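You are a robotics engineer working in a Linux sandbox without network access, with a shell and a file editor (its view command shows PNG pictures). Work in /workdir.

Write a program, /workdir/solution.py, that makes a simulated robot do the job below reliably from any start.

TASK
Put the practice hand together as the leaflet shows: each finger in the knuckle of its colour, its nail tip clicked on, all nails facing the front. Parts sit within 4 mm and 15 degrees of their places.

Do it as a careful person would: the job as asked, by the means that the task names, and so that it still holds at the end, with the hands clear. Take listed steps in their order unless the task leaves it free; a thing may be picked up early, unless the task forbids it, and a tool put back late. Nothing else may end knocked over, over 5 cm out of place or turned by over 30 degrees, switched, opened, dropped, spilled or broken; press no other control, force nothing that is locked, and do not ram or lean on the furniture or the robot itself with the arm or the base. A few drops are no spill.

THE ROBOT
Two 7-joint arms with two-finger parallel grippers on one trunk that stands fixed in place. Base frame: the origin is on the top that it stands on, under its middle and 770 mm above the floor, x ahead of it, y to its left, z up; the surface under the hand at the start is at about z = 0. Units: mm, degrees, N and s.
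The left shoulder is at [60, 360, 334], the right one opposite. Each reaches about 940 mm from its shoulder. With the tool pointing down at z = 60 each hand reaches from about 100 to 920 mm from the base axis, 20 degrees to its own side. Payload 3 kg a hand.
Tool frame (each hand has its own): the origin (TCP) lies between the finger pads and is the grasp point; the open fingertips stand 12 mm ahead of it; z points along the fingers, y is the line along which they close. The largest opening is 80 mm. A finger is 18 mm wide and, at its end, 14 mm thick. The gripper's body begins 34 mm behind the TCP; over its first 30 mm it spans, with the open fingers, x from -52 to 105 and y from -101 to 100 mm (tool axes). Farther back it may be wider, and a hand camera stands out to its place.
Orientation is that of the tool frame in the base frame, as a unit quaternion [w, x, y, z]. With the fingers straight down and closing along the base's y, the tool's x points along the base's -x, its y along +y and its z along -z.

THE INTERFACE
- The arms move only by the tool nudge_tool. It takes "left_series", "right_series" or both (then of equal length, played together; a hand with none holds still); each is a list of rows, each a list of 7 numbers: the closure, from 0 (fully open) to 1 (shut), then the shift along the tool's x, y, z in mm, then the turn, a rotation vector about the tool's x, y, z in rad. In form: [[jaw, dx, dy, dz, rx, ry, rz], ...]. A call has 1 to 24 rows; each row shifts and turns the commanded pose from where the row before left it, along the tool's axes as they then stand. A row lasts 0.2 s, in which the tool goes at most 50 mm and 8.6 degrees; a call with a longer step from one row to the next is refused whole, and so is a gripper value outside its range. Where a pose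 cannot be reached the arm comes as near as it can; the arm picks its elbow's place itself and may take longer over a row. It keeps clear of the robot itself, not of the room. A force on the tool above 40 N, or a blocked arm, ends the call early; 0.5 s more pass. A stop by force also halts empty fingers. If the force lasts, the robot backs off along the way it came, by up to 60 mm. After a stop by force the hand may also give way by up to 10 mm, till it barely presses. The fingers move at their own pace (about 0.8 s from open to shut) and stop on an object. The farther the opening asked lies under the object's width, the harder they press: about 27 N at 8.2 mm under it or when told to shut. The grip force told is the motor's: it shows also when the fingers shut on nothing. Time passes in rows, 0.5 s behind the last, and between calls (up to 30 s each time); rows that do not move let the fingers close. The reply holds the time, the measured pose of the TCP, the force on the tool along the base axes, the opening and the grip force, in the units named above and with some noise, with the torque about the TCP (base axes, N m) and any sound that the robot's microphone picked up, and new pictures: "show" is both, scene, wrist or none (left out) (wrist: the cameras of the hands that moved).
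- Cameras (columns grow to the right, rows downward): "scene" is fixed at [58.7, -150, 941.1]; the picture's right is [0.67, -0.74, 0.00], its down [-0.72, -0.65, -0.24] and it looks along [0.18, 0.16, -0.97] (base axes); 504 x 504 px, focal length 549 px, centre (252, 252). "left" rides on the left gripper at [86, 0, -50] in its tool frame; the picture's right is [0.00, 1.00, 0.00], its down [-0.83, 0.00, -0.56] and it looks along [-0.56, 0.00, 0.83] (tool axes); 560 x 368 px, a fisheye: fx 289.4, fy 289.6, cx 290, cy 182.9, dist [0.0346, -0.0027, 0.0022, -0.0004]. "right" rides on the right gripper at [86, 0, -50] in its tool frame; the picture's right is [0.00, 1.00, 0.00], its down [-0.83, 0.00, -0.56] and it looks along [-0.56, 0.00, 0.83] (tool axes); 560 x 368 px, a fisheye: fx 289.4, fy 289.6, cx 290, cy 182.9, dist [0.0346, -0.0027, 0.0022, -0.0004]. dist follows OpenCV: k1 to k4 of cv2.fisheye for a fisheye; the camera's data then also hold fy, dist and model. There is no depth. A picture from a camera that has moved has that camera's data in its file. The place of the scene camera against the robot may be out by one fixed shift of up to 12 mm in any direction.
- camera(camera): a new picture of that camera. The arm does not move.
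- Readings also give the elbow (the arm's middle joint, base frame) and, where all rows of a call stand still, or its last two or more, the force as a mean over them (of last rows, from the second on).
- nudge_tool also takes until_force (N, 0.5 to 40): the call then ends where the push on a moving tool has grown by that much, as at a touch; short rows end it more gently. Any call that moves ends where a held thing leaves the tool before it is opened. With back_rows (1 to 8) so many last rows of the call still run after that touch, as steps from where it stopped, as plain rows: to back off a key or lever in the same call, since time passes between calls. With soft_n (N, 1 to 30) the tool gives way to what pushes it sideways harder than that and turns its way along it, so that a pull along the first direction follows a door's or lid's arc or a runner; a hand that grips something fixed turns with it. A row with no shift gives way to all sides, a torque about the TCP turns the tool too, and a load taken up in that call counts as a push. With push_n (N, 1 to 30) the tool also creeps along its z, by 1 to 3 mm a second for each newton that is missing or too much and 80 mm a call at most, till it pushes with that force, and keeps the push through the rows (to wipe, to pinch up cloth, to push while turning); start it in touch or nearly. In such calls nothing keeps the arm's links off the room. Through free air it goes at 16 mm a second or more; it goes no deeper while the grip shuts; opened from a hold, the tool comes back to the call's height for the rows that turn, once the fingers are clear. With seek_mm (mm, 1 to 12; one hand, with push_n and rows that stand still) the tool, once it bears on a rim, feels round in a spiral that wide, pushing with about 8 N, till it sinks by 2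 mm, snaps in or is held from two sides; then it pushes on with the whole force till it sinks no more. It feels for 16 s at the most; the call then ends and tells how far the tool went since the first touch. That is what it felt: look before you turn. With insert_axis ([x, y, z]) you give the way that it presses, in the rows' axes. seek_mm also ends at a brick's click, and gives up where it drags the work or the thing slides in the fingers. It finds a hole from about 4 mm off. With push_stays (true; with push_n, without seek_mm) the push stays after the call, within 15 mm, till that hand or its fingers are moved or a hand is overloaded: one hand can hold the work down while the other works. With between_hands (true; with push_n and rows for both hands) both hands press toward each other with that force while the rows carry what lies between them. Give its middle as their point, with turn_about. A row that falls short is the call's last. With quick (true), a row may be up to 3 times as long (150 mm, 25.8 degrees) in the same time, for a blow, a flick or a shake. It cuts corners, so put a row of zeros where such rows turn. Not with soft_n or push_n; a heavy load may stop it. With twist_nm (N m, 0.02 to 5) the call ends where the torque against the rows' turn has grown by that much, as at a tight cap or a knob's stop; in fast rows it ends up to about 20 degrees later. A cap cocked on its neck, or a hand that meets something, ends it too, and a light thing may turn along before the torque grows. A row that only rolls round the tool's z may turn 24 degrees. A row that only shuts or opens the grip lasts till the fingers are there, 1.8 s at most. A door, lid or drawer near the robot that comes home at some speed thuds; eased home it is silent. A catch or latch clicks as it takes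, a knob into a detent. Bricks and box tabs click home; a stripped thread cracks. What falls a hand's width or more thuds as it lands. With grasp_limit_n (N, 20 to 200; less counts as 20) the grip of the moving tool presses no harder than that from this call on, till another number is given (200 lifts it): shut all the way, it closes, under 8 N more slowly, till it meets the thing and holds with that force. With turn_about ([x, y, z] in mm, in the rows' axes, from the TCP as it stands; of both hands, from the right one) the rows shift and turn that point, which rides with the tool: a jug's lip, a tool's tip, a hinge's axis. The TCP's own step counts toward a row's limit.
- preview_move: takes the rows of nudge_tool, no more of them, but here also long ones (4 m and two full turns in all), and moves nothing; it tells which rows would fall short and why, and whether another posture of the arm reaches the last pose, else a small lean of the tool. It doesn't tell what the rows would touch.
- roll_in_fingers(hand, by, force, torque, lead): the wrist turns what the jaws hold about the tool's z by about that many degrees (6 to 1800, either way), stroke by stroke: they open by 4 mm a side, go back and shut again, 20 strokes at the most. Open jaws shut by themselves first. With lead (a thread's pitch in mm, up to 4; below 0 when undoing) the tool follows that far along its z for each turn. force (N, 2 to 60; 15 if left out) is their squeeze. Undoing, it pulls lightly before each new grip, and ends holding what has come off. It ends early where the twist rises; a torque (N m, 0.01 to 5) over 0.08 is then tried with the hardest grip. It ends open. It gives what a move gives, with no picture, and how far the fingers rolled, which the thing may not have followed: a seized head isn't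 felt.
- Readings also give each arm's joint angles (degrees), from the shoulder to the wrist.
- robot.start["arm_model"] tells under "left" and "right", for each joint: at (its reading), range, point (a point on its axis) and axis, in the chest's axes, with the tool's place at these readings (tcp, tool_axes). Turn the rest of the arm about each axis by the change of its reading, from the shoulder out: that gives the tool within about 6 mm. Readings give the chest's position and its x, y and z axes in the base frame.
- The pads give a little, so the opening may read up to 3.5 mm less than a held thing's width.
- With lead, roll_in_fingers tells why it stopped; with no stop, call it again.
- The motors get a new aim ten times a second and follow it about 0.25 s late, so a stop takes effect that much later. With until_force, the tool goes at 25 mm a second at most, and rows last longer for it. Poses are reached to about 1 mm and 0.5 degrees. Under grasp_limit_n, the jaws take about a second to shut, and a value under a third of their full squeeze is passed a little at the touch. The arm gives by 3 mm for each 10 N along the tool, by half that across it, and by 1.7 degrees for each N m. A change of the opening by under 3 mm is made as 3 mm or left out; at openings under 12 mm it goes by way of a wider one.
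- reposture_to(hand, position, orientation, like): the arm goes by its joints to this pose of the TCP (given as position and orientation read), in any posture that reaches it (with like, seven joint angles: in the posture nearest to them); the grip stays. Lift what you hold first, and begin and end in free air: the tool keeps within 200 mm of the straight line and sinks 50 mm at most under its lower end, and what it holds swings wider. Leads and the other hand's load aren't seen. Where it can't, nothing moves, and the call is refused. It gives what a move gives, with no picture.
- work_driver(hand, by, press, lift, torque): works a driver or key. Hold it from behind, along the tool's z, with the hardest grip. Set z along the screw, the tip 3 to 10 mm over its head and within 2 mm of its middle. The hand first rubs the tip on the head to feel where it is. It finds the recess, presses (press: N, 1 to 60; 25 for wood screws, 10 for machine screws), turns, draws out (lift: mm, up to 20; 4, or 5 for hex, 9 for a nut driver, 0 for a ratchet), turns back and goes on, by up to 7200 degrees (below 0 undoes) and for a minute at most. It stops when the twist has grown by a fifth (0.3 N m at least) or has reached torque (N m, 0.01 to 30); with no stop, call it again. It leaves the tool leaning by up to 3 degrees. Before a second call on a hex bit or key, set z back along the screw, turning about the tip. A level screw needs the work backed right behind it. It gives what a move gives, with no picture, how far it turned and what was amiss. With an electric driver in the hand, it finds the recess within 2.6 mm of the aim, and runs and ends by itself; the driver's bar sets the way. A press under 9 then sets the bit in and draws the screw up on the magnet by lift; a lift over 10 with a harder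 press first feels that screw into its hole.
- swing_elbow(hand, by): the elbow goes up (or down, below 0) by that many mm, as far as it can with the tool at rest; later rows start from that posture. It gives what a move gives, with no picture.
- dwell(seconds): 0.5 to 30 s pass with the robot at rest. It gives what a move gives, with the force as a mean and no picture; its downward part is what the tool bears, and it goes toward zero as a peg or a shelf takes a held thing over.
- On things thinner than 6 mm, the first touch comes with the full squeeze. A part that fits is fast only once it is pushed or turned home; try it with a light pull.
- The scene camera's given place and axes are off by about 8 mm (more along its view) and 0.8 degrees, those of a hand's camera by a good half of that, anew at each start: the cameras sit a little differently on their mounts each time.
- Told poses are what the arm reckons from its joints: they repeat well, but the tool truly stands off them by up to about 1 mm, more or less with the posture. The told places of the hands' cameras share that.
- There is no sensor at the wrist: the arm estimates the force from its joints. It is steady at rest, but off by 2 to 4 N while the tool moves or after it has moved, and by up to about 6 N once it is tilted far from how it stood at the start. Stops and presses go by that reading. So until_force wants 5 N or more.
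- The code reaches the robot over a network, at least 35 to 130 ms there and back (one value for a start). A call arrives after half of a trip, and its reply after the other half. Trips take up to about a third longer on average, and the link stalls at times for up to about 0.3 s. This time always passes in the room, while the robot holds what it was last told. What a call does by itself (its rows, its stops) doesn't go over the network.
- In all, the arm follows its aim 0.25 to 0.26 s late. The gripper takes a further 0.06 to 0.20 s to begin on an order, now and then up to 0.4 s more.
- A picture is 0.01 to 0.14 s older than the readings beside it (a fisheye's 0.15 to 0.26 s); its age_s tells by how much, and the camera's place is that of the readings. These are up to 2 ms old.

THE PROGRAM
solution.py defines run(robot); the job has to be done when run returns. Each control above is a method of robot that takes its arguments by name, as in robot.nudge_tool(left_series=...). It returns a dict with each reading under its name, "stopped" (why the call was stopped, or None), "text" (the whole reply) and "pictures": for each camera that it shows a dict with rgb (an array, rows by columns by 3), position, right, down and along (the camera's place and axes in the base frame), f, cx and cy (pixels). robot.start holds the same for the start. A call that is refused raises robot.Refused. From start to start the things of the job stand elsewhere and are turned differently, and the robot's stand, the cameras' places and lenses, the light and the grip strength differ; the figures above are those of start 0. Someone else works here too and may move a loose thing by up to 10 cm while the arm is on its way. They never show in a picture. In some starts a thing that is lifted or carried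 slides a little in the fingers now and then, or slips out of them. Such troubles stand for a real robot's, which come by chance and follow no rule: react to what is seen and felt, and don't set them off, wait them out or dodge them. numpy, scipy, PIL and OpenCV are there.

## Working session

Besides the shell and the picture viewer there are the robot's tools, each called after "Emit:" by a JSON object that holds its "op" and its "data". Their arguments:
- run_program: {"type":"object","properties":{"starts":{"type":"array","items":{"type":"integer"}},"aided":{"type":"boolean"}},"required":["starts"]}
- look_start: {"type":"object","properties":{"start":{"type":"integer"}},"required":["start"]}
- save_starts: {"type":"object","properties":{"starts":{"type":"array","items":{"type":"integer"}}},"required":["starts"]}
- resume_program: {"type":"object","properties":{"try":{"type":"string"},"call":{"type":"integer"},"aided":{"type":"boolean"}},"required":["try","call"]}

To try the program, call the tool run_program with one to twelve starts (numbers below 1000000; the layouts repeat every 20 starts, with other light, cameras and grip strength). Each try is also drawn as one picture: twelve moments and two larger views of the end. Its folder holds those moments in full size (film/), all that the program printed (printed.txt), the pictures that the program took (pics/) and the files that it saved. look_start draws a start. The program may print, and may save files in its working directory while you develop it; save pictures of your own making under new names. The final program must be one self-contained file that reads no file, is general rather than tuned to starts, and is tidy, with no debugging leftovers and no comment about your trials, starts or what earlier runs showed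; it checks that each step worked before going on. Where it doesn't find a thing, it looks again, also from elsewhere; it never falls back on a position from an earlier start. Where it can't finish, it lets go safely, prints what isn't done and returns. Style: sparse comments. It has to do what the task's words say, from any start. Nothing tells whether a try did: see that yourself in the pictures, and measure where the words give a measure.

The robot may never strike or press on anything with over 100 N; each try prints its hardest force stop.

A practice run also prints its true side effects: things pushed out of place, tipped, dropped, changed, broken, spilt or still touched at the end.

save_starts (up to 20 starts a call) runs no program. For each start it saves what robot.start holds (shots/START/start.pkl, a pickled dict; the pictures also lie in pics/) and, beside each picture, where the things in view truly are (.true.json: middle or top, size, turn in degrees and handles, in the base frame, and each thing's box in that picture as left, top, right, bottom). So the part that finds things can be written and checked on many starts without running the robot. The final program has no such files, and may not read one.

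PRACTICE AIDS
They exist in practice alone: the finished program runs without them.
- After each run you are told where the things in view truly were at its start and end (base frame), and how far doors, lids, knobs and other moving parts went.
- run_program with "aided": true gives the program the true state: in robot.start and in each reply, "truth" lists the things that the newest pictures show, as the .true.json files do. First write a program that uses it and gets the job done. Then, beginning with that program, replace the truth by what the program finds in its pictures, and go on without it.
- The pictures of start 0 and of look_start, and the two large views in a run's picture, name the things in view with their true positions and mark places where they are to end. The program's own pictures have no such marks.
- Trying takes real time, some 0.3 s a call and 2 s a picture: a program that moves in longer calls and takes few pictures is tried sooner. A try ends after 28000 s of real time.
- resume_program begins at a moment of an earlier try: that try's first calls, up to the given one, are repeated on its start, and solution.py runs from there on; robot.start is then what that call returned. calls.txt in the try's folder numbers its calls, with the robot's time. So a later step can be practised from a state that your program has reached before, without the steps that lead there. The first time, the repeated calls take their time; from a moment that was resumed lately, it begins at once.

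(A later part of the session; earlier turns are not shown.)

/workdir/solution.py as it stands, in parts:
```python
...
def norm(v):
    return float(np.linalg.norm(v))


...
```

```bash
cd /workdir; cat src/b_shapes.py; cat src/d_arm.py
```

```text
# Shapes. A part's z runs from its foot to its top and its nail faces -y.

WOOD, SKIN, WHITE, DARK, RED, YELLOW, GREEN, BLUE, PURPLE, OTHER = range(10)
Digit = namedtuple("Digit", "name colour radius length tip_radius knuckle_radius x z fan")
DIGITS = [
    Digit("middle", GREEN, 9.2, 57.0, 8.75, 10.35, -11.0, 131.0, 0),
    Digit("ring", BLUE, 8.8, 51.0, 8.35, 9.95, 14.0, 128.0, 6),
    Digit("index", YELLOW, 9.0, 47.0, 8.6, 10.2, -35.8, 127.0, -8),
    Digit("little", PURPLE, 8.2, 35.0, 7.8, 9.4, 38.0, 119.0, 14),
    Digit("thumb", RED, 10.1, 25.0, 9.5, 11.3, -63.6, 90.0, -33),
]
ROOT_PEG, TOP_PEG, TIP_BODY, HAND_BASE = 13.9, 8.1, 27.3, 14.0
PINS = np.array([(-55, 29.5, 12), (0, 29.5, 12), (55, 29.5, 12), (-28.2, -35.5, 12), (28.2, -35.5, 12)])
SIDES = unit([v for v in itertools.product(range(-3, 4), repeat=3) if max(map(abs, v)) == 3])


def box(x, y, z):
    return np.array(list(itertools.product(x, y, z)), float)


def lathe(profile, sides=24):
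    a = np.arange(sides) * 2 * np.pi / sides
    grow = 2 / (1 + np.cos(np.pi / sides))
    return np.array([(grow * r * np.cos(b), grow * r * np.sin(b), z) for z, r in profile for b in a])


def end_face(label, z, place=Pose()):
    return Piece(label, place(box((-99, 99), (-99, 99), (z - 0.01, z + 0.01))))


def bounding_sphere(points):
    centre = (points.max(0) + points.min(0)) / 2
    return centre, np.linalg.norm(points - centre, axis=1).max()


def keyed(radius, heights):
    """A prism with a flat at the back: the shape of pegs and sockets."""
    return np.array([(radius * np.cos(a), radius * np.sin(a), z)
                     for a in np.radians(range(150, 391, 40)) for z in heights])


class Piece:
    """A convex solid of one material. Marks are solids that paint the surface within them."""

    def __init__(self, label, corners, marks=(), exact=True, faceted=False):
        self.hull = ConvexHull(corners)
        self.label, self.marks, self.exact, self.faceted = label, marks, exact, faceted
        self.corners = self.hull.points[self.hull.vertices]
        planes = self.hull.equations
        self.planes = planes[np.unique(planes.round(4), axis=0, return_index=True)[1]].astype(np.float32)
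        self.centre, self.radius = bounding_sphere(self.corners)

    def gap(self, points):
        return (points.astype(np.float32) @ self.planes[:, :3].T + self.planes[:, 3]).max(1)

    def paint(self, points):
        """For each point the number of the mark on it, 0 for none."""
        found = np.zeros(len(points), int)
        for number, mark in enumerate(self.marks, 1):
            found[mark.gap(points) < 0] = number
        return found

    def patch(self, points):
        """For each point the number of the facet or mark that it lies on."""
        return (points @ self.planes[:, :3].T + self.planes[:, 3]).argmax(1) if self.faceted else self.paint(points)

    def hit(self, origin, rays):
        """The distance along each ray to the piece, inf for a miss."""
        distance = np.full(len(rays), np.inf)
        c = self.centre - origin
        near = np.flatnonzero(c @ c - (rays @ c) ** 2 < self.radius ** 2)
        inside = -(self.planes[:, :3] @ origin + self.planes[:, 3]).astype(np.float32)
        if len(near) and (inside < 0).any():
            inverse = self.planes[:, :3] / (inside[:, None] + 1e-9) @ rays[near].astype(np.float32).T
            enter, leave = inverse[inside < 0].min(0), inverse[inside >= 0].max(0)
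            ok = (enter > 0) & (enter > leave)
            distance[near[ok]] = 1 / enter[ok]
        return distance

    def sample(self, spacing):
        """Points spread evenly over the surface, with their normals and labels."""
        tri = self.hull.points[self.hull.simplices]
        area = np.linalg.norm(np.cross(tri[:, 1] - tri[:, 0], tri[:, 2] - tri[:, 0]), axis=1) / 2
        k = np.arange(int(area.sum() / spacing ** 2)) + 0.5
        face = np.searchsorted(np.cumsum(area), k * spacing ** 2)
        u, v = np.sqrt(k * 0.7548777 % 1), k * 0.5698403 % 1
        points = np.einsum("nk,nkj->nj", np.c_[1 - u, u * v, u - u * v], tri[face])
        labels = np.array([piece.label for piece in (self, *self.marks)])
        return points, self.hull.equations[face, :3], labels[self.paint(points)]


class Shape:
    def __init__(self, pieces, spacing):
        self.pieces, self.spacing = pieces, spacing
        self.corners = np.vstack([p.corners for p in pieces])
        self.centre, self.radius = bounding_sphere(self.corners)
        points, normals, labels = map(np.concatenate, zip(*(p.sample(spacing) for p in pieces)))
        order = cKDTree(points, leafsize=1).indices  # so that every n-th point is an even sample, too
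        outside = order[self.gap(points + 0.1 * normals)[order] > 0]
        self.points, self.normals, self.labels = points[outside], normals[outside], labels[outside]
        self.probes = np.vstack([self.points] + [p.corners[::1 + len(p.corners) // 40] for p in pieces])

    def gap(self, points):
        return np.min([p.gap(points) for p in self.pieces], axis=0)

    def tree(self):
        return cKDTree(self.probes)

    def shown(self):
        """The area that each surface point shows from each of the SIDES."""
        areas = []
        for side in SIDES:
            eye = self.centre + (150 + 2 * self.radius) * side
            rays, distance = unit(self.points - eye), np.linalg.norm(self.points - eye, axis=1)
            seen = np.min([p.hit(eye, rays) for p in self.pieces], axis=0) > distance - 0.5
            areas.append(seen * np.maximum(0, -(rays * self.normals).sum(1)) * self.spacing ** 2)
        return np.array(areas, np.float32)


class Thing:
    def __init__(self, name, shape, pose=None):
        self.name, self.shape, self.pose = name, shape, pose

    def at(self, pose):
        other = copy.copy(self)
        other.pose = pose
        return other

    def portion(self, first, end):
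        return Thing(self.name, Shape(self.shape.pieces[first:end], 4), self.pose)

    @property
    def centre(self):
        return self.pose(self.shape.centre)

    @property
    def lowest(self):
        return self.pose(self.shape.corners)[:, 2].min()

    def gap(self, other, limit=40.0):
        """The free distance to another thing, as far as it is under the limit."""
        if norm(self.centre - other.centre) > self.shape.radius + other.shape.radius + limit:
            return limit
        for a, b in ((self, other), (other, self)):
            points = (a.pose.inv @ b.pose)(b.shape.probes)
            low, high = a.shape.corners.min(0) - limit, a.shape.corners.max(0) + limit
            points = points[((points > low) & (points < high)).all(1)]
            if len(points):
                limit = min(limit, float(a.shape.gap(points).min()))
        return limit


class Part(Thing):
    """A finger or a nail tip."""

    def __init__(self, digit, is_tip):
        shape = tip_shape(digit) if is_tip else finger_shape(digit)
        super().__init__(digit.name + (" nail tip" if is_tip else " finger"), shape)
        self.digit, self.is_tip = digit, is_tip
        self.radius = digit.tip_radius if is_tip else digit.radius
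        self.length = TIP_BODY if is_tip else digit.length
        self.deep_hold, self.top_hold = 17 if is_tip else digit.length - 6, max(24.5, self.length - 4)
        self.travel = TOP_PEG if is_tip else ROOT_PEG
        self.seat = knuckle(digit) @ shift(z=digit.length if is_tip else 0)
        self.seated = False

    @property
    def standing(self):
        return self.pose.R[2, 2] > 0.7


def knuckle(digit):
    return shift(digit.x, 0, digit.z) @ turn(Y, digit.fan)


def finger_shape(digit):
    r, length = digit.radius, digit.length
    body = lathe([(0, r - 1), (1, r + 0.2), (0.55 * length, r + 0.4), (length - 1.1, r - 0.4), (length, r - 1.5)])
    return Shape([
        Piece(SKIN, body),
        Piece(digit.colour, lathe([(1.4, r + 0.32), (5.3, r + 0.32)])),
        Piece(WHITE, keyed(4.45, (length, length + TOP_PEG)), faceted=True),
        Piece(WHITE, keyed(5.8, (-ROOT_PEG, 0)), faceted=True),
    ], 2.5)


def tip_shape(digit):
    r, k = digit.tip_radius, digit.tip_radius / 8.5
    sections = [(9, 3.7, 0.7, -0.1), (11, 6.85, 0.9, 2), (18, 7.6, 0.9, 3.1), (26, 7.4, 0.9, 3),
                (33, 5.55, 0.8, 1.4), (36.3, 2.85, 0.5, 0.7), (38.2, 0.8, 0.1, 0.2)]
    nail = [(half * k * s, -r - ridge + (ridge + edge * k) * s * s, z)
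            for z, half, ridge, edge in sections for s in np.linspace(-1, 1, 7)]
    body = lathe([(0, r + 0.15), (14, r + 0.26), (22, r - 0.47 * k), (TIP_BODY, r - 3.3 * k)])
    hole = Piece(DARK, keyed(4.7, (-1, 0.1)))
    return Shape([Piece(SKIN, body, [hole, end_face(SKIN, TIP_BODY)]), Piece(digit.colour, nail)], 2.5)


def hand_shape():
    def palm(rings):
        return Piece(SKIN, np.vstack([lathe([(z, 1)]) * (a, b, 1) for z, a, b in rings]), exact=False)

    foot = np.vstack([box((-74.7, 74.7), (-54.7, 54.7), (1.2, 12.8)),
                      box((-73.5, 73.5), (-53.5, 53.5), (0, HAND_BASE))])
    pieces = [Piece(DARK, foot),
              palm([(HAND_BASE, 31, 20), (36, 30, 18)]),
              palm([(36, 30, 18), (62, 44, 17), (88, 47, 15), (98, 44, 13)])]
    for digit in DIGITS:
        place, r = knuckle(digit), digit.knuckle_radius
        hole = Piece(DARK, place(keyed(5.92, (-0.1, 1))))
        pieces.append(Piece(SKIN, place(lathe([(-32, r), (-8, r)])), exact=False))
        pieces.append(Piece(SKIN, place(lathe([(-8, r), (0, r)])), [end_face(SKIN, 0, place), hole]))
        pieces.append(Piece(digit.colour, place(lathe([(-4.75, r + 0.18), (-0.85, r + 0.18)]))))
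    return Shape(pieces, 4)


def plate_shape(height):
    return Shape([Piece(DARK, box((-85, 85), (-65, 65), (0, height)), [end_face(DARK, height)])], 8)


def pins_shape():
    return Shape([Piece(DARK, pin + lathe([(0, 4.3), (5, 4.3)], 8)) for pin in PINS], 3)


def leaflet_shape():
    side = [(0, 0), (134, 265), (193, 0)]
    dark_print = Piece(DARK, box((42, 182), (0, 60), (13, 108)))
    return Shape([Piece(OTHER, [(x, y, z) for x in (-210, 210) for y, z in side], [dark_print])], 15)


@functools.lru_cache(None)
def gripper_shape(opening):
    half = opening / 2
    pieces = [Piece(OTHER, np.vstack([box((-x, x), (-y, y), (z,)) for x, y, z in
                                    ((14, 98, -33), (25, 103, -70), (32, 103, -112))])),
              Piece(OTHER, box((-53, -25), (-19, 19), (-86, -44)))]
    camera = [(73, -59), (90, -46), (112, -74), (93, -90), (25, -102), (25, -85)]
    pieces.append(Piece(OTHER, [(x, y, z) for x, z in camera for y in (-15, 15)]))
    for s in (-1, 1):
        pieces.append(Piece(OTHER, box((-9.5, 9.5), (s * half, s * (half + 14.5)), (-8.5, 11.5))))
        pieces.append(Piece(OTHER, np.vstack([box((-10, 10), (s * (half + 8), s * (half + 16)), (-7,)),
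                                            box((-12, 12), (s * (half + 13), s * (half + 29)), (-34, -24))])))
    return Shape(pieces, 8)


# Arms: kinematics and moves.

DOWN = turn(Y, 180)
JOINT_MARGIN = np.radians([8, 6, 8, 5, 10, 8, 10])
LINK_RADII = np.array([98, 98, 98, 66, 66, 66, 66, 64, 64, 64, 64, 62, 55, 50, 56, 58, 55, 55, 62.0])
TRUNK_LINKS, FOREARM = 6, 12


class Trouble(Exception):
    """A step did not go as planned."""


class Chain:
    """The joints of one arm. Postures come in rows, many at a time."""

    def __init__(self, start, side):
        model = start["arm_model"][side]
        chest = Pose(start["chest position"], np.array(start["chest axes"]).T)
        self.zero, self.limits = np.radians(model["at"]), np.radians(model["range"])
        self.points, self.axes = chest(model["point"]), unit(model["axis"]) @ chest.R.T
        self.tool = chest @ Pose(model["tcp"], Rotation.from_matrix(np.array(model["tool_axes"]).T).as_matrix())
        self.shoulder = self.points[1]

    def forward(self, q):
        R, t = np.tile(np.eye(3), (len(q), 1, 1)), np.zeros((len(q), 3))
        points, axes = [], []
        for i in range(7):
            points.append(R @ self.points[i] + t)
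            axes.append(R @ self.axes[i])
            R = R @ turns(self.axes[i], q[:, i] - self.zero[i])
            t = points[-1] - R @ self.points[i]
        return R @ self.tool.p + t, R @ self.tool.R, np.stack(points, 1), np.stack(axes, 1)

    def pose(self, q):
        p, R, _, _ = self.forward(q[None])
        return Pose(p[0], R[0])

    def converge(self, pose, q, rounds, elbow=None):
        """Damped least squares from the postures q; tells which of them arrive."""
        q = q.copy()
        for _ in range(rounds):
            p, R, points, axes = self.forward(q)
            error = np.c_[(pose.p - p) / 300, Rotation.from_matrix(pose.R @ R.transpose(0, 2, 1)).as_rotvec()]
            J = np.concatenate([np.cross(axes, p[:, None] - points) / 300, axes], axis=2)
            arrived = np.linalg.norm(error, axis=1) < 2e-3
            if elbow is not None:
                pull = np.cross(axes, points[:, 3:4] - points) * (np.arange(7) < 3)[:, None]
                J, error = np.concatenate([J, pull / 2000], axis=2), np.c_[error, (elbow - points[:, 3]) / 2000]
            elif arrived.all():
                break
            step = np.linalg.solve(J @ J.transpose(0, 2, 1) + 2e-4 * np.eye(7), J @ error[..., None])[..., 0]
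            q += step / np.maximum(1, np.abs(step).max(1, keepdims=True) / 0.4)
            q[:, :6] = np.clip(q[:, :6], self.limits[:6, 0], self.limits[:6, 1])
        return q, arrived

    def slack(self, q):
        return (np.minimum(q - self.limits[:, 0], self.limits[:, 1] - q) - JOINT_MARGIN).min(-1)

    def postures(self, pose):
        """Postures that reach the pose, each with a measure of its awkwardness, best first."""
        reach = pose((0, 0, -207)) - self.shoulder
        side = unit(np.cross(Z, reach))
        up = unit(np.cross(reach, side))
        swing, twist = np.radians(list(itertools.product((0, -20, 20, -40, 40, -60, 60), (0, -100, 100)))).T
        elbow = self.shoulder + 0.4 * reach + 300 * (np.outer(np.cos(swing), up) + np.outer(np.sin(swing), side))
        q = np.tile([np.arctan2(reach[1], reach[0]) * self.axes[0, 2], -0.3, 0, 2.1, 0, 1.1, 0], (len(swing), 1))
        q[:, 4] = twist
        q, arrived = self.converge(pose, self.converge(pose, q, 22, elbow)[0], 8)
        middle = self.limits[6].mean()
        q[:, 6] = (q[:, 6] - middle + np.pi) % (2 * np.pi) - np.pi + middle
        cost = np.abs(swing) + 0.3 * np.abs(q[:, 2]) + 0.3 * np.abs(q[:, 4]) + 4 * np.maximum(0, 0.2 - self.slack(q))
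        found = []
        for i in np.argsort(cost):
            if arrived[i] and self.slack(q[i]) > 0 and all(np.abs(q[i] - other).max() > 0.1 for _, other in found):
                found.append((cost[i], q[i]))
        return found

    def follow(self, q, poses):
        """The postures that straight moves through the poses lead to, or None."""
        path, least = [], min(0, self.slack(q)) - 0.02
        for pose in poses:
            q, arrived = self.converge(pose, q.reshape(1, 7), 8)
            if not arrived[0] or self.slack(q[0]) < least:
                return None
            path.append(q[0])
        return path

    def spheres(self, q):
        """The middles of spheres, with LINK_RADII, that cover the links."""
        p, R, points, axes = (a[0] for a in self.forward(q[None]))
        shoulder, upper, elbow, wrist = points[1:5]
        along = axes[4] * np.sign(axes[4] @ (wrist - elbow))
        inward = axes[5] * -np.sign(shoulder[1])
        return np.array(
            [shoulder - h * Z for h in (294, 244, 199, 110)]
            + [shoulder + s * axes[1] for s in (-58, 58)]
            + [shoulder + f * (upper - shoulder) for f in (0.4, 0.75)]
            + [elbow + s * axes[3] for s in (-55, 55)]
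            + [wrist - d * along + s * inward for d, s in ((370, 0), (270, 0), (180, 45), (90, 75), (0, 75), (0, 0))]
            + [p - d * R[:, 2] for d in (240, 190, 140)])


def backed(pose, distance, way=-Z):
    return pose @ Pose(distance * way)


def between(a, b, step=25.0, degrees=8.0):
    """Poses along the straight move from a to b, ending with b."""
    d = a.step_to(b)
    n = int(np.ceil(max(1e-6, norm(d[:3]) / step, np.degrees(norm(d[3:])) / degrees)))
    return [a.nudged(d * k / n) for k in range(1, n + 1)]


class Arm:
    def __init__(self, robot, side):
        self.robot, self.side = robot, side
        self.chain = Chain(robot.start, side)
        self.load = self.hold = None
        self.read(robot.start)
        self.aim, self.jaw = self.pose, 1 - self.opening / 80
        self.camera = Camera(robot.start["pictures"][side], self.pose)

    def read(self, reply):
        w, x, y, z = reply[self.side + "_orientation"]
        self.pose = Pose(reply[self.side + "_position"], Rotation.from_quat([x, y, z, w]).as_matrix())
        self.q = np.radians(reply[self.side + "_joint angles"])
        self.opening = reply[self.side + "_opening"]
        self._force = np.array(reply[self.side + "_force"])
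        self.stopped, self.text = reply["stopped"], reply["text"]
        if self.load and (self.opening < self.load.radius or "left the tool" in str(self.stopped)):
            lost, self.load, self.aim = self.load, None, self.pose
            lost.pose = None
            raise Trouble(f"the {lost.name} slipped out")

    @property
    def overhang(self):
        return self.hold(self.load.shape.corners)[:, 2].max() if self.load else 0

    def gripper(self, pose=None, opening=None):
        return Thing("gripper", gripper_shape(round(self.opening if opening is None else opening)), pose or self.pose)

    def tools(self, pose):
        """The gripper and its load, at a pose."""
        return [self.gripper(pose)] + ([self.load.at(pose @ self.hold)] if self.load else [])

    def play(self, rows, **options):
        rows = [[float(np.clip(self.jaw, 0, 1)), *map(float, row)] for row in rows]
        try:
            self.read(self.robot.nudge_tool(**{self.side + "_series": rows}, **options))
        except self.robot.Refused as refusal:
            raise Trouble(f"the {self.side} arm cannot move so: {refusal}")

    def line(self, goal, step=45.0, settle=1, **options):
        """Moves straight to the goal; tells whether it got there without a stop."""
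        poses = [self.aim] + between(self.aim, goal, step) + [goal] * settle
        for i in range(0, len(poses) - 1, 24):
            leg = poses[i:i + 25]
            self.play([a.step_to(b) for a, b in zip(leg, leg[1:])], **options)
            if "lies on the row's line" in self.text:
                way = unit(goal.p - leg[0].p)
                self.aim = Pose(leg[0].p + way * (way @ (self.pose.p - leg[0].p)), goal.R)
                return False
            if self.stopped or "out of reach" in self.text:
                self.aim = self.pose
                return False
            self.aim = leg[-1]
        return True

    def go(self, goal, step=45.0, **options):
        if self.line(goal, step, **options):
            if norm(self.pose.p - goal.p) < 6:
                return
            self.aim = self.pose
        raise Trouble(f"the {self.side} arm was stopped: {self.stopped or 'out of reach'}")

    def line_up(self, goal, distances, point=np.zeros(3), way=-Z):
        """Nears the goal from one way, taking out the sideways miss of a point of the tool. Returns the aim."""
        aim = goal
        for distance in distances:
            self.go(backed(aim, distance, way), 5, settle=0, until_force=15)
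            miss = point - (goal.inv @ self.pose)(point)
            aim = aim @ Pose((miss - way * (way @ miss)) / 2)
            dbg('  step', self.pose.step_to(goal) * (1, 1, 1, 57, 57, 57), miss[:2])
        return aim

    def seek(self, axis):
        """Feels for the hole with a peg on its rim. It presses nearly straight down, lest the work slide away."""
        self.play(np.zeros((2, 6)), push_n=9, seek_mm=2.5, insert_axis=unit(axis - 2.5 * self.pose.R[2]).tolist())
        self.aim = self.pose

    def swing(self, q, goal):
        """Moves by the joints, in halves where the whole is refused; tells whether it ends in the posture q."""
        x, y, z, w = Rotation.from_matrix(goal.R).as_quat().tolist()
        dbg('  swing', np.degrees(q).round(), np.degrees(q - self.q).round())
        try:
            self.read(self.robot.reposture_to(hand=self.side, position=goal.p.tolist(), orientation=[w, x, y, z],
                                              like=np.degrees(q).tolist()))
        except self.robot.Refused as refusal:
            dbg('  !refused', np.degrees(q).round(), np.degrees(q - self.q).round())
            if np.abs(q - self.q).max() < 0.25:
                raise Trouble(f"the {self.side} arm cannot move so: {refusal}")
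            half = (self.q + q) / 2
            return self.swing(half, self.chain.pose(half)) and self.swing(q, goal)
        self.aim = self.pose if self.stopped else goal
        if self.stopped:
            raise Trouble(f"the {self.side} arm was stopped: {self.stopped}")
        dbg('  swung' if np.abs(q - self.q).max() < 0.35 else '  !wild', np.degrees(self.q - q).round())
        return np.abs(q - self.q).max() < 0.5

    def jaws(self, opening):
        self.jaw = 1 - opening / 80
        self.play(np.zeros((2, 6)))

    def look(self):
        self.play(np.zeros((1, 6)))
        if norm(self.pose.p - self.aim.p) > 1.5:
            self.aim = self.pose
        return View(self.robot.camera(camera=self.side)["pictures"][self.side], self)
```

```bash
cd /workdir; cat dev/sum.py; ls dev | tr '\n' ' '; ls runs/055_start161 | head -20; cat runs/055_start161/printed.txt | tail -20; ls /tmp/*.py
```

```text
import sys,glob,re
for d in sorted(sum((glob.glob(f'/workdir/runs/{a}*') for a in sys.argv[1:]),[])):
    try: L=open(d+'/log.txt').read().split('\n')
    except Exception: print(d,'no log'); continue
    print('==',d.split('/')[-1], [l for l in L if l][-1][:40], 'surveys',sum(' survey#' in l for l in L),'downs',sum(' down ' in l and 'set down' not in l for l in L),'seated',sum(' seated#' in l for l in L))
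    for l in L:
        if 'trouble' in l or 'set down' in l or ('  !' in l and 'heard: snap' not in l) or ' loose ' in l: print('   ',l[:260])
base.py build.sh cal0.py dbg.py e1.py e13.py e16.py e17.py e19.py e2.py e20.py e21.py e22.py e23.py e24.py e25.py e26.py e27.py e28.py e29.py e3.py e30.py e31.py e32.py e33.py e4.py e5.py e6.py e7.py e8.py final.py final_051.py final_056.py fit0.py flop2.py flop3.py flop_exp.py judge.py lg.sh lib.py mont.py mount0.pkl replay.py seek_exp.py show.py show2.py sol_034.py sol_045.py src_045 src_050 stress.py stress2.py sub.py sum.py t.py t1.py t10.py t100.py t101.py t102.py t103.py t104.py t105.py t106.py t107.py t108.py t109.py t11.py t110.py t111.py t112.py t113.py t114.py t115.py t116.py t117.py t118.py t119.py t12.py t120.py t121.py t122.py t123.py t124.py t125.py t126.py t127.py t128.py t129.py t13.py t130.py t131.py t14.py t15.py t16.py t17.py t18.py t19.py t2.py t20.py t21.py t22.py t23.py t3.py t30.py t31.py t32.py t33.py t34.py t35.py t36.py t37.py t38.py t39.py t4.py t40.py t41.py t42.py t43.py t44.py t45.py t46.py t47.py t48.py t49.py t5.py t50.py t51.py t52.py t53.py t54.py t55.py t56.py t57.py t58.py t59.py t6.py t60.py t61.py t62.py t63.py t64.py t65.py t66.py t67.py t68.py t69.py t7.py t70.py t71.py t72.py t73.py t74.py t75.py t76.py t77.py t78.py t79.py t8.py t80.py t81.py t82.py t83.py t84.py t85.py t86.py t87.py t9.py t90.py t91.py t92.py t93.py t94.py t95.py t96.py t97.py t98.py t99.py truth.py calls.txt
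data.pkl
film
film.png
log.txt
pics
printed.txt
s001_fit.jpg
s002_load.jpg
s003_load.jpg
s004_base.jpg
s005_load.jpg
s006_base.jpg
s007_load.jpg
s008_base.jpg
s009_seated.jpg
s010_fit.jpg
s011_load.jpg
s012_load.jpg
s013_base.jpg
the practice hand is complete
/tmp/final.py
/tmp/nodbg.py
/tmp/p.py
/tmp/q.py
```

```bash
cd /workdir; cat dev/dbg.py; cat dev/flop2.py; ls dev/e*.py | tail -3; cat $(ls dev/e[0-9]*.py | tail -1); cat dev/build.sh
```

```text
import pickle, time, traceback
np.set_printoptions(suppress=True, precision=2, linewidth=220)
FROM = None
_LOG = open('log.txt', 'w'); _SHOTS = []; _T0 = time.time(); _STATE = {'calls': 0, 'clock': 0, 'truth': {}, 'job': None}


def _overlay(v, things, centre, half=60, zoom=3):
    c = np.round(v.project(centre)).astype(int)
    M = np.array([[zoom, 0, -zoom * (c[0] - half)], [0, zoom, -zoom * (c[1] - half)]], float)
    im = cv2.warpAffine(np.ascontiguousarray(v.rgb[..., ::-1]), M, (2 * half * zoom,) * 2, flags=cv2.INTER_CUBIC)
    for t in things:
        o = v.outline(t, [x for x in _STATE['job'].things() if x.name != t.name])
        for u in o.pixels if o else []:
            x, y = np.round(M @ np.r_[u, 1]).astype(int)
            if 0 <= x < im.shape[1] and 0 <= y < im.shape[0]: im[y, x] = (255, 255, 0)
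    return im[::-1, ::-1].copy()


def _pv(v): return dict(rgb=v.rgb, cells=v.cells, pose=(v.pose.p, v.pose.R), side=[a.side for a in _STATE['job'].arms if a.camera is v.camera][0],
                        carried=[(t.name, t.pose.p, t.pose.R, getattr(t, 'opening', None)) for t in v.carried], opening=v.opening)


def _world():
    j = _STATE['job']
    return dict(things={t.name: (t.pose.p, t.pose.R) for t in (*j.bases, j.leaflet, *j.parts) if t.pose is not None},
                seated=[p.name for p in j.parts if p.seated],
                arms=[dict(cam=(a.camera.pose.p, a.camera.pose.R), q=a.q, pose=(a.pose.p, a.pose.R), aim=(a.aim.p, a.aim.R), jaw=a.jaw, wood=list(a.camera.wood), opening=a.opening, load=a.load and a.load.name,
                           hold=a.hold and (a.hold.p, a.hold.R)) for a in j.arms])


def dbg(tag, *args):
    out = []
    thing = next((a for a in args if isinstance(a, Thing)), None)
    views = next((a for a in args if isinstance(a, list) and a and isinstance(a[0], View)), None)
    for a in args:
        if isinstance(a, Thing): out.append(a.name)
        elif isinstance(a, (float, np.floating)): out.append('%.2f' % a)
        elif a is views or isinstance(a, Room): pass
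        else: out.append(str(a)[:200])
    n = ''
    if views or tag == 'trouble':
        n = '#%d' % len(_SHOTS)
        _SHOTS.append(dict(tag=tag, name=thing and thing.name, views=[_pv(v) for v in views or []], world=_world()))
        if thing:
            c = thing.pose((0, 0, 125)) if thing is _STATE['job'].hand else thing.centre
            cv2.imwrite('s%03d_%s.jpg' % (len(_SHOTS) - 1, tag), _overlay(views[-1], [thing], c, 90 if thing is _STATE['job'].hand else 75, 2 if thing is _STATE['job'].hand else 3))
    if tag == 'trouble':
        import sys
        out.append(str(sys.exc_info()[1]) + ' @ ' + ' '.join('%s:%d' % (f.name, f.lineno) for f in traceback.extract_tb(sys.exc_info()[2])))
        _STATE['troubles'] = _STATE.get('troubles', 0) + 1
    if tag == 'survey':
        j = _STATE['job']
        out += ['\n     %s %s z%.2f yaw%.0f' % (t.name, t.centre.round(1), t.pose.R[2, 2], np.degrees(np.arctan2(t.pose.R[1, 0], t.pose.R[0, 0]))) for t in j.things()]
    print('c%d t%.0f r%.0f %s%s' % (_STATE['calls'], _STATE['clock'], time.time() - _T0, tag, n), *out, file=_LOG, flush=True)
    if tag == 'trouble' and _STATE['troubles'] >= _STATE.get('strict', 5): raise SystemExit


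class _Spy:
    def __init__(s, robot):
        s._r = robot; s.start = robot.start; s.Refused = robot.Refused

    def __getattr__(s, k):
        f = getattr(s._r, k)

        def call(**kw):
            o = f(**kw); _STATE['calls'] += 1; _STATE['clock'] = o.get('clock', _STATE['clock'])
            if o.get('stopped') and 'as much as was asked' not in o['stopped'] or 'heard' in o['text'] or 'out of reach' in o['text']:
                dbg('  !' + k, o['stopped'], [l for l in o['text'].split('\n') if 'heard' in l or 'reach' in l])
            return o
        return call


_view_init = View.__init__
def _vi(self, picture, arm):
    _view_init(self, picture, arm); self.opening = arm.opening
View.__init__ = _vi


def run(robot):
    job = _STATE['job'] = RESUME(robot, *FROM) if FROM else Job(_Spy(robot))
    try:
        SETUP(job)
        job.work()
    except SystemExit:
        print('too many troubles')
    except Exception:
        print(traceback.format_exc()[-900:])
    finally:
        dbg('end')
        pickle.dump(dict(shots=_SHOTS, world=_world(), start={k: v for k, v in job.arms[0].robot.start.items() if k != 'truth'}), open('data.pkl', 'wb'))


def SETUP(job):
    pass


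def RESUME(robot, name, shot):
    """Dev only: a job in the state of a shot of an earlier run."""
    import glob
    D = pickle.load(open(glob.glob('/workdir/runs/%s*' % name)[0] + '/data.pkl', 'rb'))
    now = robot.start
    spy = _Spy(robot); spy.start = D['start']
    job = _STATE['job'] = Job(spy)
    W = D['shots'][shot]['world']
    things = {t.name: t for t in (*job.bases, job.leaflet, *job.parts)}
    for n, t in things.items():
        t.pose = Pose(*W['things'][n]) if n in W['things'] else None
        if t in job.parts: t.seated = n in W['seated']
    for a, w in zip(job.arms, W['arms']):
        a.camera.pose = Pose(*w['cam']); a.read(now); a.aim = Pose(*w['aim']) if 'aim' in w and norm(w['pose'][0] - a.pose.p) < 0.3 else a.pose
        a.camera.wood = list(w.get('wood', []))
        a.load = w['load'] and things[w['load']]; a.hold = w['hold'] and Pose(*w['hold'])
        a.jaw = w.get('jaw', 1 if a.load else 1 - a.opening / 80)
    return job
import numpy as np
from scipy.spatial.transform import Rotation
SIDE, NAME, FINGER, YAW, FAN, OPEN, HAND = 'left', 'purple nail tip', 'practice little finger', -105, 14, 27.6, (244, -8, 66)
def run(robot):
    S = {'r': robot.start, 'aim': np.zeros(4)}
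    sg = np.sign(FAN)
    def rot():
        w, x, y, z = S['r'][SIDE + '_orientation']; return Rotation.from_quat([x, y, z, w]).as_matrix()
    def pos(): return np.array(S['r'][SIDE + '_position'])
    H = Rotation.from_euler('z', YAW, degrees=True).as_matrix()
    K = H @ Rotation.from_euler('y', FAN, degrees=True).as_matrix()
    def move(d, jaw, step=1.5, turn=0):
        n = max(1, int(np.ceil(max(np.linalg.norm(d) / step, abs(turn) / 2)))); v = rot().T @ K @ d / n; w = rot().T @ K[:, 1] * np.radians(turn) / n
        S['r'] = robot.nudge_tool(**{SIDE + '_series': [[jaw, *map(float, v), *map(float, w)]] * n + [[jaw, 0, 0, 0, 0, 0, 0]]})
    def to(x, z, turn, jaw=1):
        a = np.array([sg * x, 0, z, sg * turn]); d = a - S['aim']; S['aim'] = a
        move(d[:3], jaw, turn=d[3])
    def truth():
        robot.dwell(seconds=0.5)
        T = {t['name']: t for t in robot.camera(camera=SIDE)['truth']}
        return [(round(float((np.array(T[n]['centre']) - HAND) @ H[:, 0]), 1), T[n]['tilt']) for n in (FINGER, NAME) if n in T]
    def state(): return ((pos() - p0) @ K).round(1).tolist(), (np.array(S['r'][SIDE + '_force']) @ K).round(1).tolist(), truth()
    p0 = pos(); op = 1 - OPEN / 80
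    print('snap', *state())
    move(np.array([0, 0, 4.5]), 1); p0 = pos(); print('unloaded', *state())
    def trial(name, *steps):
        for s in steps: to(*s)
        held = state()
        move(np.zeros(3), op); robot.dwell(seconds=3); free = truth()
        print(name, 'held', *held, 'free', free)
        if free[0][1] > abs(FAN) + 2: to(4, 0, 4, op)
        else: to(0, 0, 0, op)
        move(np.zeros(3), 1); to(0, 0, 0)
    for name, steps in TRIALS: trial(name, *steps)
    move(np.zeros(3), op)
def swing(t, back=True, up=1.5, down=-1.5): return [(0, up, t), (0, down, t)] + [(0, down, 0)] * back
TRIALS = [('out2', swing(-2)), ('in', swing(3)), ('out3', swing(-3)), ('in', swing(3)), ('out2 stay', swing(-2, False)), ('in', swing(3)),
          ('out4', swing(-4)), ('in', swing(3)), ('out3 stay', swing(-3, False)), ('in', swing(3)), ('out4 stay', swing(-4, False)), ('plain', swing(0))]
dev/e6.py
dev/e7.py
dev/e8.py
def run(robot):
    s=robot.start
    print(s.keys())
    print(s['text'][:300] if 'text' in s else '')
    print({k:np.round(s[k],1).tolist() for k in s if 'joint' in k or 'position' in k})
    for row in ([0,0,0,-40,0,0,0],[0,20,0,0,0,0,0],[0,-20,0,0,0,0,0],[0,0,20,0,0,0,0],[0,0,-20,0,0,0,0]):
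        r=robot.preview_move(left_series=[row]*3)
        print(row,{k:v for k,v in r.items() if k in('text','stopped')})
    print(r.keys())
    r=robot.nudge_tool(left_series=[[0,0,0,-40,0,0,0]]); print(r['text'])
#!/bin/sh
cd /workdir; cat src/*.py "$@" > solution.py
```

```bash
cd /workdir; cat dev/judge.py; cat dev/truth.py; cat dev/t131.py; ls runs | tail -20; cat dev/e33.py; ls runs/055_start161/pics | tail; ls runs/051_start148 runs/051_start148/film
```

```text
"""Checks pasted 'truly, at the end' lines (stdin: one per line, prefixed by start) against the limits."""
import re, sys, numpy as np
D = {'thumb': (-63.6, 90, -33), 'index': (-35.8, 127, -8), 'middle': (-11, 131, 0), 'ring': (14, 128, 6), 'little': (38, 119, 14)}
import pickle, time
COL={'red':'thumb','yellow':'index','green':'middle','blue':'ring','purple':'little'}
def short(n):
    w=n.split()
    if w[0] in COL: return COL[w[0]]+' nail tip'
    if n=='practice thumb': return 'thumb finger'
    if w[-1]=='finger': return w[1]+' finger'
    if w[-1]=='leaflet': return 'leaflet'
    return n
class Spy:
    """records truth from every reply"""
    def __init__(s,robot):
        s._r=robot; s.start=robot.start; s.Refused=robot.Refused; s.truth={}; s._up(robot.start)
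    def _up(s,o):
        for t in o.get('truth') or []: s.truth[short(t['name'])]=t
        return o
    def __getattr__(s,k):
        f=getattr(s._r,k)
        return lambda **kw: s._up(f(**kw))
from stress2 import *
r=Run('046_start124'); j=r.job
for k in (31,47):
    r.shot(k); j.locate_pins(); p=r.by('little finger')
    for a in j.arms: a.q=REST.copy(); a.pose=a.aim=a.chain.pose(REST); a.opening=32
    t0=time.time(); print(k,j.hand.gap(p,60),j.plan(p),[(round(x.cost,1),x.route.arm.side,x.grasp.opening) for x in itertools.islice(j.picks(p,moving_grasps(p)),4)],time.time()-t0)
    rt=j.plan_shove(p); print(rt and (rt.arm.side,rt.poses[2].p,rt.poses[3].p,rt.poses[2].R[:,2]),time.time()-t0)
053_start156
054_start156
055_start160
055_start161
055_start162
055_start163
055_start164
055_start165
055_start166
055_start167
055_start168
055_start169
055_start170
055_start171
056_start161
057_start161
058_start161
059_start161
060_start161
061_start161

FROM = ('046_start124', 31)


def SETUP(job):
    job.surveyed = True; job.locate_pins(); job.setbacks = 1
    job.tips_all = job.tips
    def stop():
        if all(f.seated for f in job.fingers): raise SystemExit
        return Job.step(job)
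    job.step = stop
490_left.json
490_left.png
493_left.json
493_left.png
502_left.json
502_left.png
507_left.json
507_left.png
511_left.json
511_left.png
runs/051_start148:
calls.txt
film
film.png
pics
printed.txt
solution.py

runs/051_start148/film:
00_0s.png
01_44s.png
02_85s.png
03_141s.png
04_200s.png
05_282s.png
06_352s.png
07_493s.png
08_686s.png
09_847s.png
10_996s.png
11_1114s.png
```

```bash
cd /workdir; ls start0/pics shots | head -40; python3 -c "
import json
for f in ['shots/1/pics/000_scene.true.json']:
    import glob
    print(glob.glob('shots/1/**',recursive=True))
"; cat shots/1/pics/*scene*.true.json | head -c 3500
```

```text
shots:
0
1
10
11
12
13
14
15
16
17
18
19
2
3
4
5
6
7
8
9

start0/pics:
000_left.json
000_left.png
000_right.json
000_right.png
000_scene.json
000_scene.png
['shots/1/', 'shots/1/start.pkl', 'shots/1/pics', 'shots/1/pics/000_scene.png', 'shots/1/pics/000_left.json', 'shots/1/pics/000_left.png', 'shots/1/pics/000_scene.json', 'shots/1/pics/000_scene.true.json', 'shots/1/pics/000_right.true.json', 'shots/1/pics/000_right.png', 'shots/1/pics/000_left.true.json', 'shots/1/pics/000_right.json']
{"time_s": 0.0, "things": [{"name": "practice hand", "centre": [244.0, -8.0, 66.0], "size": [150.0, 110.0, 131.0], "yaw": -105.0, "tilt": 0, "foot_top_z": [0.0, 131.0], "box": [219, 237, 312, 313]}, {"name": "practice thumb", "centre": [346.0, 368.0, 10.0], "size": [21.0, 21.0, 48.0], "yaw": -1.0, "tilt": 89, "foot_top_z": [-3.0, 23.0], "box": [47, 220, 74, 232]}, {"name": "practice index finger", "centre": [329.0, 174.0, 40.0], "size": [19.0, 19.0, 70.0], "yaw": -112.0, "tilt": 0, "foot_top_z": [6.0, 75.0], "box": [155, 218, 169, 235]}, {"name": "practice middle finger", "centre": [267.0, 259.0, 45.0], "size": [19.0, 19.0, 80.0], "yaw": -84.0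, "tilt": 0, "foot_top_z": [6.0, 85.0], "box": [104, 253, 122, 270]}, {"name": "practice ring finger", "centre": [331.0, 229.0, 42.0], "size": [19.0, 19.0, 74.0], "yaw": -67.0, "tilt": 0, "foot_top_z": [6.0, 79.0], "box": [124, 218, 139, 235]}, {"name": "practice little finger", "centre": [265.0, 203.0, 34.0], "size": [17.0, 17.0, 57.0], "yaw": -102.0, "tilt": 0, "foot_top_z": [6.0, 63.0], "box": [140, 256, 153, 270]}, {"name": "red nail tip", "centre": [222.0, -195.0, 31.0], "size": [19.0, 20.0, 38.0], "yaw": -102.0, "tilt": 0, "foot_top_z": [12.0, 50.0], "box": [365, 275, 377, 287]}, {"name": "yellow nail tip", "centre": [288.0, -220.0, 31.0], "size": [17.0, 18.0, 38.0], "yaw": -77.0, "tilt": 0, "foot_top_z": [12.0, 50.0], "box": [376, 239, 388, 251]}, {"name": "green nail tip", "centre": [225.0, -251.0, 31.0], "size": [18.0, 18.0, 38.0], "yaw": -65.0, "tilt": 0, "foot_top_z": [12.0, 50.0], "box": [396, 273, 410, 285]}, {"name": "blue nail tip", "centre": [286.0, -165.0, 31.0], "size": [17.0, 18.0, 38.0], "yaw": -95.0, "tilt": 0, "foot_top_z": [12.0, 50.0], "box": [346, 241, 357, 253]}, {"name": "purple nail tip", "centre": [291.0, -275.0, 31.0], "size": [16.0, 16.0, 38.0], "yaw": -73.0, "tilt": 0, "foot_top_z": [12.0, 50.0], "box": [406, 237, 419, 248]}, {"name": "practice hand leaflet", "centre": [614.0, -90.0, 133.0], "size": [420.0, 193.0, 265.0], "yaw": -93.0, "tilt": 0, "foot_top_z": [0.0, 265.0], "box": [187, 0, 442, 137]}, {"name": "nail tip board", "centre": [259.0, -221.0, 9.0], "size": [170.0, 130.0, 17.0], "yaw": -87.0, "tilt": 0, "foot_top_z": [0.0, 17.0], "box": [332, 225, 434, 302]}, {"name": "finger block", "centre": [301.0, 230.0, 10.0], "size": [170.0, 130.0, 20.0], "yaw": -92.0, "tilt": 0, "foot_top_z": [0.0, 20.0], "box": [84, 212, 183, 283]}]}
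```

View /workdir/runs/055_start161/film.png

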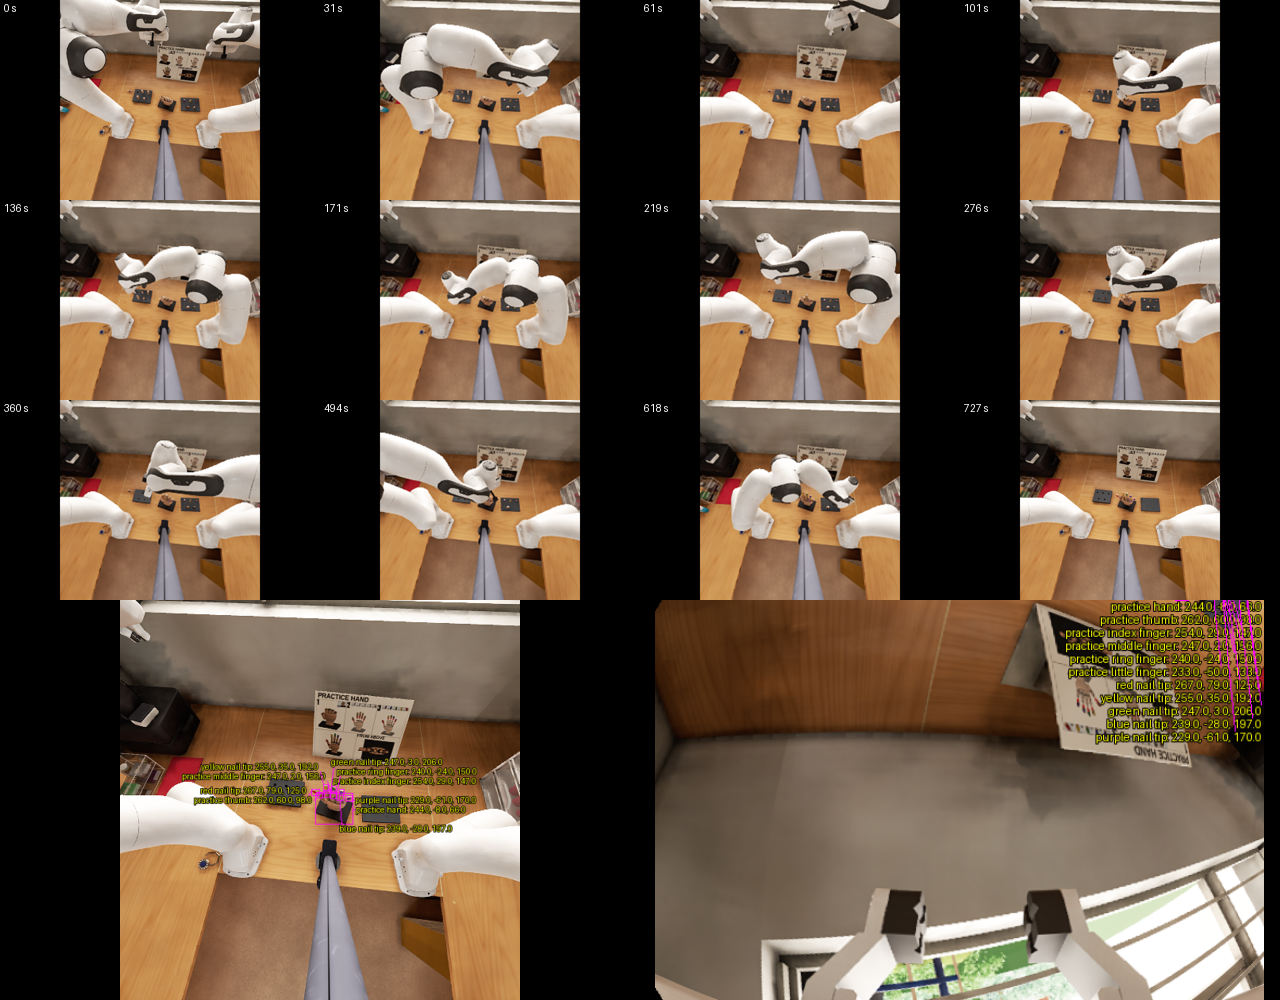

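```bash
cd /workdir
cat > dev/flop4.py <<'EOF'
import numpy as np
from scipy.spatial.transform import Rotation
SIDE, NAME, FINGER, YAW, FAN, OPEN, HAND = 'left', 'purple nail tip', 'practice little finger', -105, 14, 27.6, (244, -8, 66)
def run(robot):
    S = {'r': robot.start, 'aim': np.zeros(3)}
    def rot():
        w, x, y, z = S['r'][SIDE + '_orientation']; return Rotation.from_quat([x, y, z, w]).as_matrix()
    def pos(): return np.array(S['r'][SIDE + '_position'])
    H = Rotation.from_euler('z', YAW, degrees=True).as_matrix()
    K = H @ Rotation.from_euler('y', FAN, degrees=True).as_matrix()
    R0 = rot()
    def move(d, jaw, step=1.5, **o):
        n = max(1, int(np.ceil(np.linalg.norm(d) / step))); v = R0.T @ K @ d / n
        S['r'] = robot.nudge_tool(**{SIDE + '_series': [[jaw, *map(float, v), 0, 0, 0]] * n + [[jaw, 0, 0, 0, 0, 0, 0]]}, **o)
    def to(a, jaw, step=5, **o):
        a = np.array(a, float); d = a - S['aim']; S['aim'] = a; move(d, jaw, step, **o)
    def truth(t=0.5):
        robot.dwell(seconds=t)
        T = {t['name']: t for t in robot.camera(camera=SIDE)['truth']}
        return [(round(float((np.array(T[n]['centre']) - HAND) @ H[:, 0]), 1), T[n]['tilt'], T[n]['box'][1]) for n in (FINGER, NAME) if n in T]
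    def state(): return ((pos() - p0) @ K).round(1).tolist(), (np.array(S['r'][SIDE + '_force']) @ K).round(1).tolist(), truth()
    op = 1 - OPEN / 80
    move(np.array([0, 0, 4.5]), 1); p0 = pos()
    n = K.T @ R0[:, 0]; n *= np.sign(n[0]); n[2] = 0; print('n', n.round(2))
    X = np.array([1., 0, 0])
    to((0, 0, 0), op); print('released', truth(3))
    for depth, step in TRIALS:
        to((0, 0, 0), op); to((0, 0, 0), 1); to((3, 0, 0), 1); to((3, 0, 0), op); before = truth(2)
        touch = n * 17.1
        to(touch + 8 * X, op); to(touch + 8 * X, 1); to(touch + depth * X, 1, 1.2); held = state()
        to(touch + 4 * X, 1, step); to(touch + 8 * X, 1)
        print(depth, step, 'before', before[1:], 'held', *held, 'free', truth(3), truth(30)[1:])
        to(touch + 8 * X, op)
TRIALS = [(0, .5), (-1.5, .5), (-3, .5), (-4.5, .5), (-3, 1), (-4.5, 1), (-3, 2)]
EOF
cp dev/flop4.py solution.py
```

```text
(no output)
```

Emit:
{"op": "resume_program", "data": {"try": "055_start161", "call": 416, "aided": true}}

```text
start 161: the program crashed; ended at 653 s after 4 calls; force stops 0; side effects: none; picture: runs/062_start161/film.png
truly, at the start (base frame, mm): practice hand middle [244.0, -8.0, 66.0], turned -105.0 degrees; practice thumb middle [346.0, 368.0, 10.0], turned -1.0 degrees; practice index finger middle [329.0, 174.0, 40.0], turned -112.0 degrees; practice middle finger middle [267.0, 259.0, 45.0], turned -84.0 degrees; practice ring finger middle [331.0, 229.0, 42.0], turned -67.0 degrees; practice little finger middle [265.0, 203.0, 34.0], turned -102.0 degrees; red nail tip middle [222.0, -195.0, 31.0], turned -102.0 degrees; yellow nail tip middle [288.0, -220.0, 31.0], turned -77.0 degrees; green nail tip middle [225.0, -251.0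, 31.0], turned -65.0 degrees; blue nail tip middle [286.0, -165.0, 31.0], turned -95.0 degrees; purple nail tip middle [291.0, -275.0, 31.0], turned -73.0 degrees; practice hand leaflet middle [614.0, -90.0, 133.0], turned -93.0 degrees
truly, at the end (base frame, mm): practice hand middle [244.0, -8.0, 66.0], turned -105.0 degrees; practice thumb middle [262.0, 59.0, 98.0], turned -105.0 degrees; practice index finger middle [254.0, 29.0, 147.0], turned -106.0 degrees; practice middle finger middle [247.0, 3.0, 156.0], turned -102.0 degrees; practice ring finger middle [240.0, -24.0, 150.0], turned -102.0 degrees; practice little finger middle [233.0, -50.0, 133.0], turned -105.0 degrees; red nail tip middle [222.0, -195.0, 31.0], turned -102.0 degrees; yellow nail tip middle [256.0, 35.0, 192.0], turned -103.0 degrees; green nail tip middle [247.0, 3.0, 206.0], turned -106.0 degrees; blue nail tip middle [239.0, -28.0, 197.0], turned -104.0 degrees; purple nail tip middle [228.0, -61.0, 170.0], turned -104.0 degrees; nail tip board middle [259.0, -221.0, 9.0], turned -87.0 degrees; finger block middle [300.0, 230.0, 10.0], turned -92.0 degrees; practice hand leaflet middle [614.0, -90.0, 133.0], turned -93.0 degrees
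n [0.8 0.6 0. ]
Traceback (most recent call last):
  File "solution.py", line 26, in run
    to((0, 0, 0), op); print('released', truth(3))
                                         ~~~~~^^^
  File "solution.py", line 20, in truth
    return [(round(float((np.array(T[n]['centre']) - HAND) @ H[:, 0]), 1), T[n]['tilt'], T[n]['box'][1]) for n in (FINGER, NAME) if n in T]
                                                                                         ~~~~^^^^^^^
KeyError: 'box'
```

```bash
cd /workdir; sed -i "s/, T\[n\]\['box'\]\[1\])/)/" dev/flop4.py; cp dev/flop4.py solution.py
```

```text
(no output)
```

Emit:
{"op": "resume_program", "data": {"try": "055_start161", "call": 416, "aided": true}}

```text
start 161: the program ran to its end; ended at 1037 s after 130 calls; force stops 0; side effects: none; picture: runs/063_start161/film.png
truly, at the start (base frame, mm): practice hand middle [244.0, -8.0, 66.0], turned -105.0 degrees; practice thumb middle [346.0, 368.0, 10.0], turned -1.0 degrees; practice index finger middle [329.0, 174.0, 40.0], turned -112.0 degrees; practice middle finger middle [267.0, 259.0, 45.0], turned -84.0 degrees; practice ring finger middle [331.0, 229.0, 42.0], turned -67.0 degrees; practice little finger middle [265.0, 203.0, 34.0], turned -102.0 degrees; red nail tip middle [222.0, -195.0, 31.0], turned -102.0 degrees; yellow nail tip middle [288.0, -220.0, 31.0], turned -77.0 degrees; green nail tip middle [225.0, -251.0, 31.0], turned -65.0 degrees; blue nail tip middle [286.0, -165.0, 31.0], turned -95.0 degrees; purple nail tip middle [291.0, -275.0, 31.0], turned -73.0 degrees; practice hand leaflet middle [614.0, -90.0, 133.0], turned -93.0 degrees
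truly, at the end (base frame, mm): practice hand middle [244.0, -8.0, 66.0], turned -105.0 degrees; practice thumb middle [262.0, 59.0, 98.0], turned -105.0 degrees; practice index finger middle [254.0, 29.0, 147.0], turned -106.0 degrees; practice middle finger middle [247.0, 3.0, 156.0], turned -102.0 degrees; practice ring finger middle [240.0, -24.0, 150.0], turned -102.0 degrees; practice little finger middle [233.0, -49.0, 133.0], turned -106.0 degrees; red nail tip middle [222.0, -195.0, 31.0], turned -102.0 degrees; yellow nail tip middle [256.0, 35.0, 192.0], turned -103.0 degrees; green nail tip middle [247.0, 3.0, 206.0], turned -106.0 degrees; blue nail tip middle [239.0, -28.0, 197.0], turned -104.0 degrees; purple nail tip middle [230.0, -57.0, 171.0], turned -105.0 degrees; nail tip board middle [259.0, -221.0, 9.0], turned -87.0 degrees; finger block middle [300.0, 230.0, 10.0], turned -92.0 degrees; practice hand leaflet middle [614.0, -90.0, 133.0], turned -93.0 degrees
n [0.8 0.6 0. ]
released [(43.4, 18), (55.3, 18)]
0 0.5 before [(50.7, 12)] held [13.4, 9.5, 0.0] [-0.0, 0.4, -0.0] [(41.5, 14), (51.0, 12)] free [(42.4, 14), (51.0, 12)] [(51.0, 12)]
-1.5 0.5 before [(54.8, 15)] held [11.2, 10.2, 0.1] [0.5, 1.8, -0.1] [(41.7, 14), (49.5, 11)] free [(41.5, 14), (51.0, 11)] [(51.0, 11)]
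-3 0.5 before [(53.9, 13)] held [8.9, 9.8, 0.5] [1.1, 1.1, 0.3] [(40.8, 12), (47.9, 8)] free [(42.4, 14), (51.0, 10)] [(51.0, 10)]
-4.5 0.5 before [(53.9, 13)] held [7.8, 10.3, 0.1] [0.6, 1.7, 1.5] [(40.8, 11), (45.7, 6)] free [(41.5, 14), (50.0, 9)] [(50.0, 9)]
-3 1 before [(54.1, 12)] held [8.1, 10.9, 0.4] [-0.6, 2.5, 0.4] [(40.8, 11), (46.6, 6)] free [(41.5, 14), (50.0, 9)] [(50.0, 9)]
-4.5 1 before [(53.1, 11)] held [6.7, 10.9, 0.4] [0.3, 2.5, 0.7] [(40.5, 10), (44.7, 6)] free [(41.5, 14), (50.0, 8)] [(50.0, 8)]
-3 2 before [(51.9, 9)] held [8.2, 11.1, -0.2] [0.3, 2.1, -0.2] [(40.8, 11), (46.6, 6)] free [(42.4, 16), (51.0, 10)] [(51.0, 10)]
```

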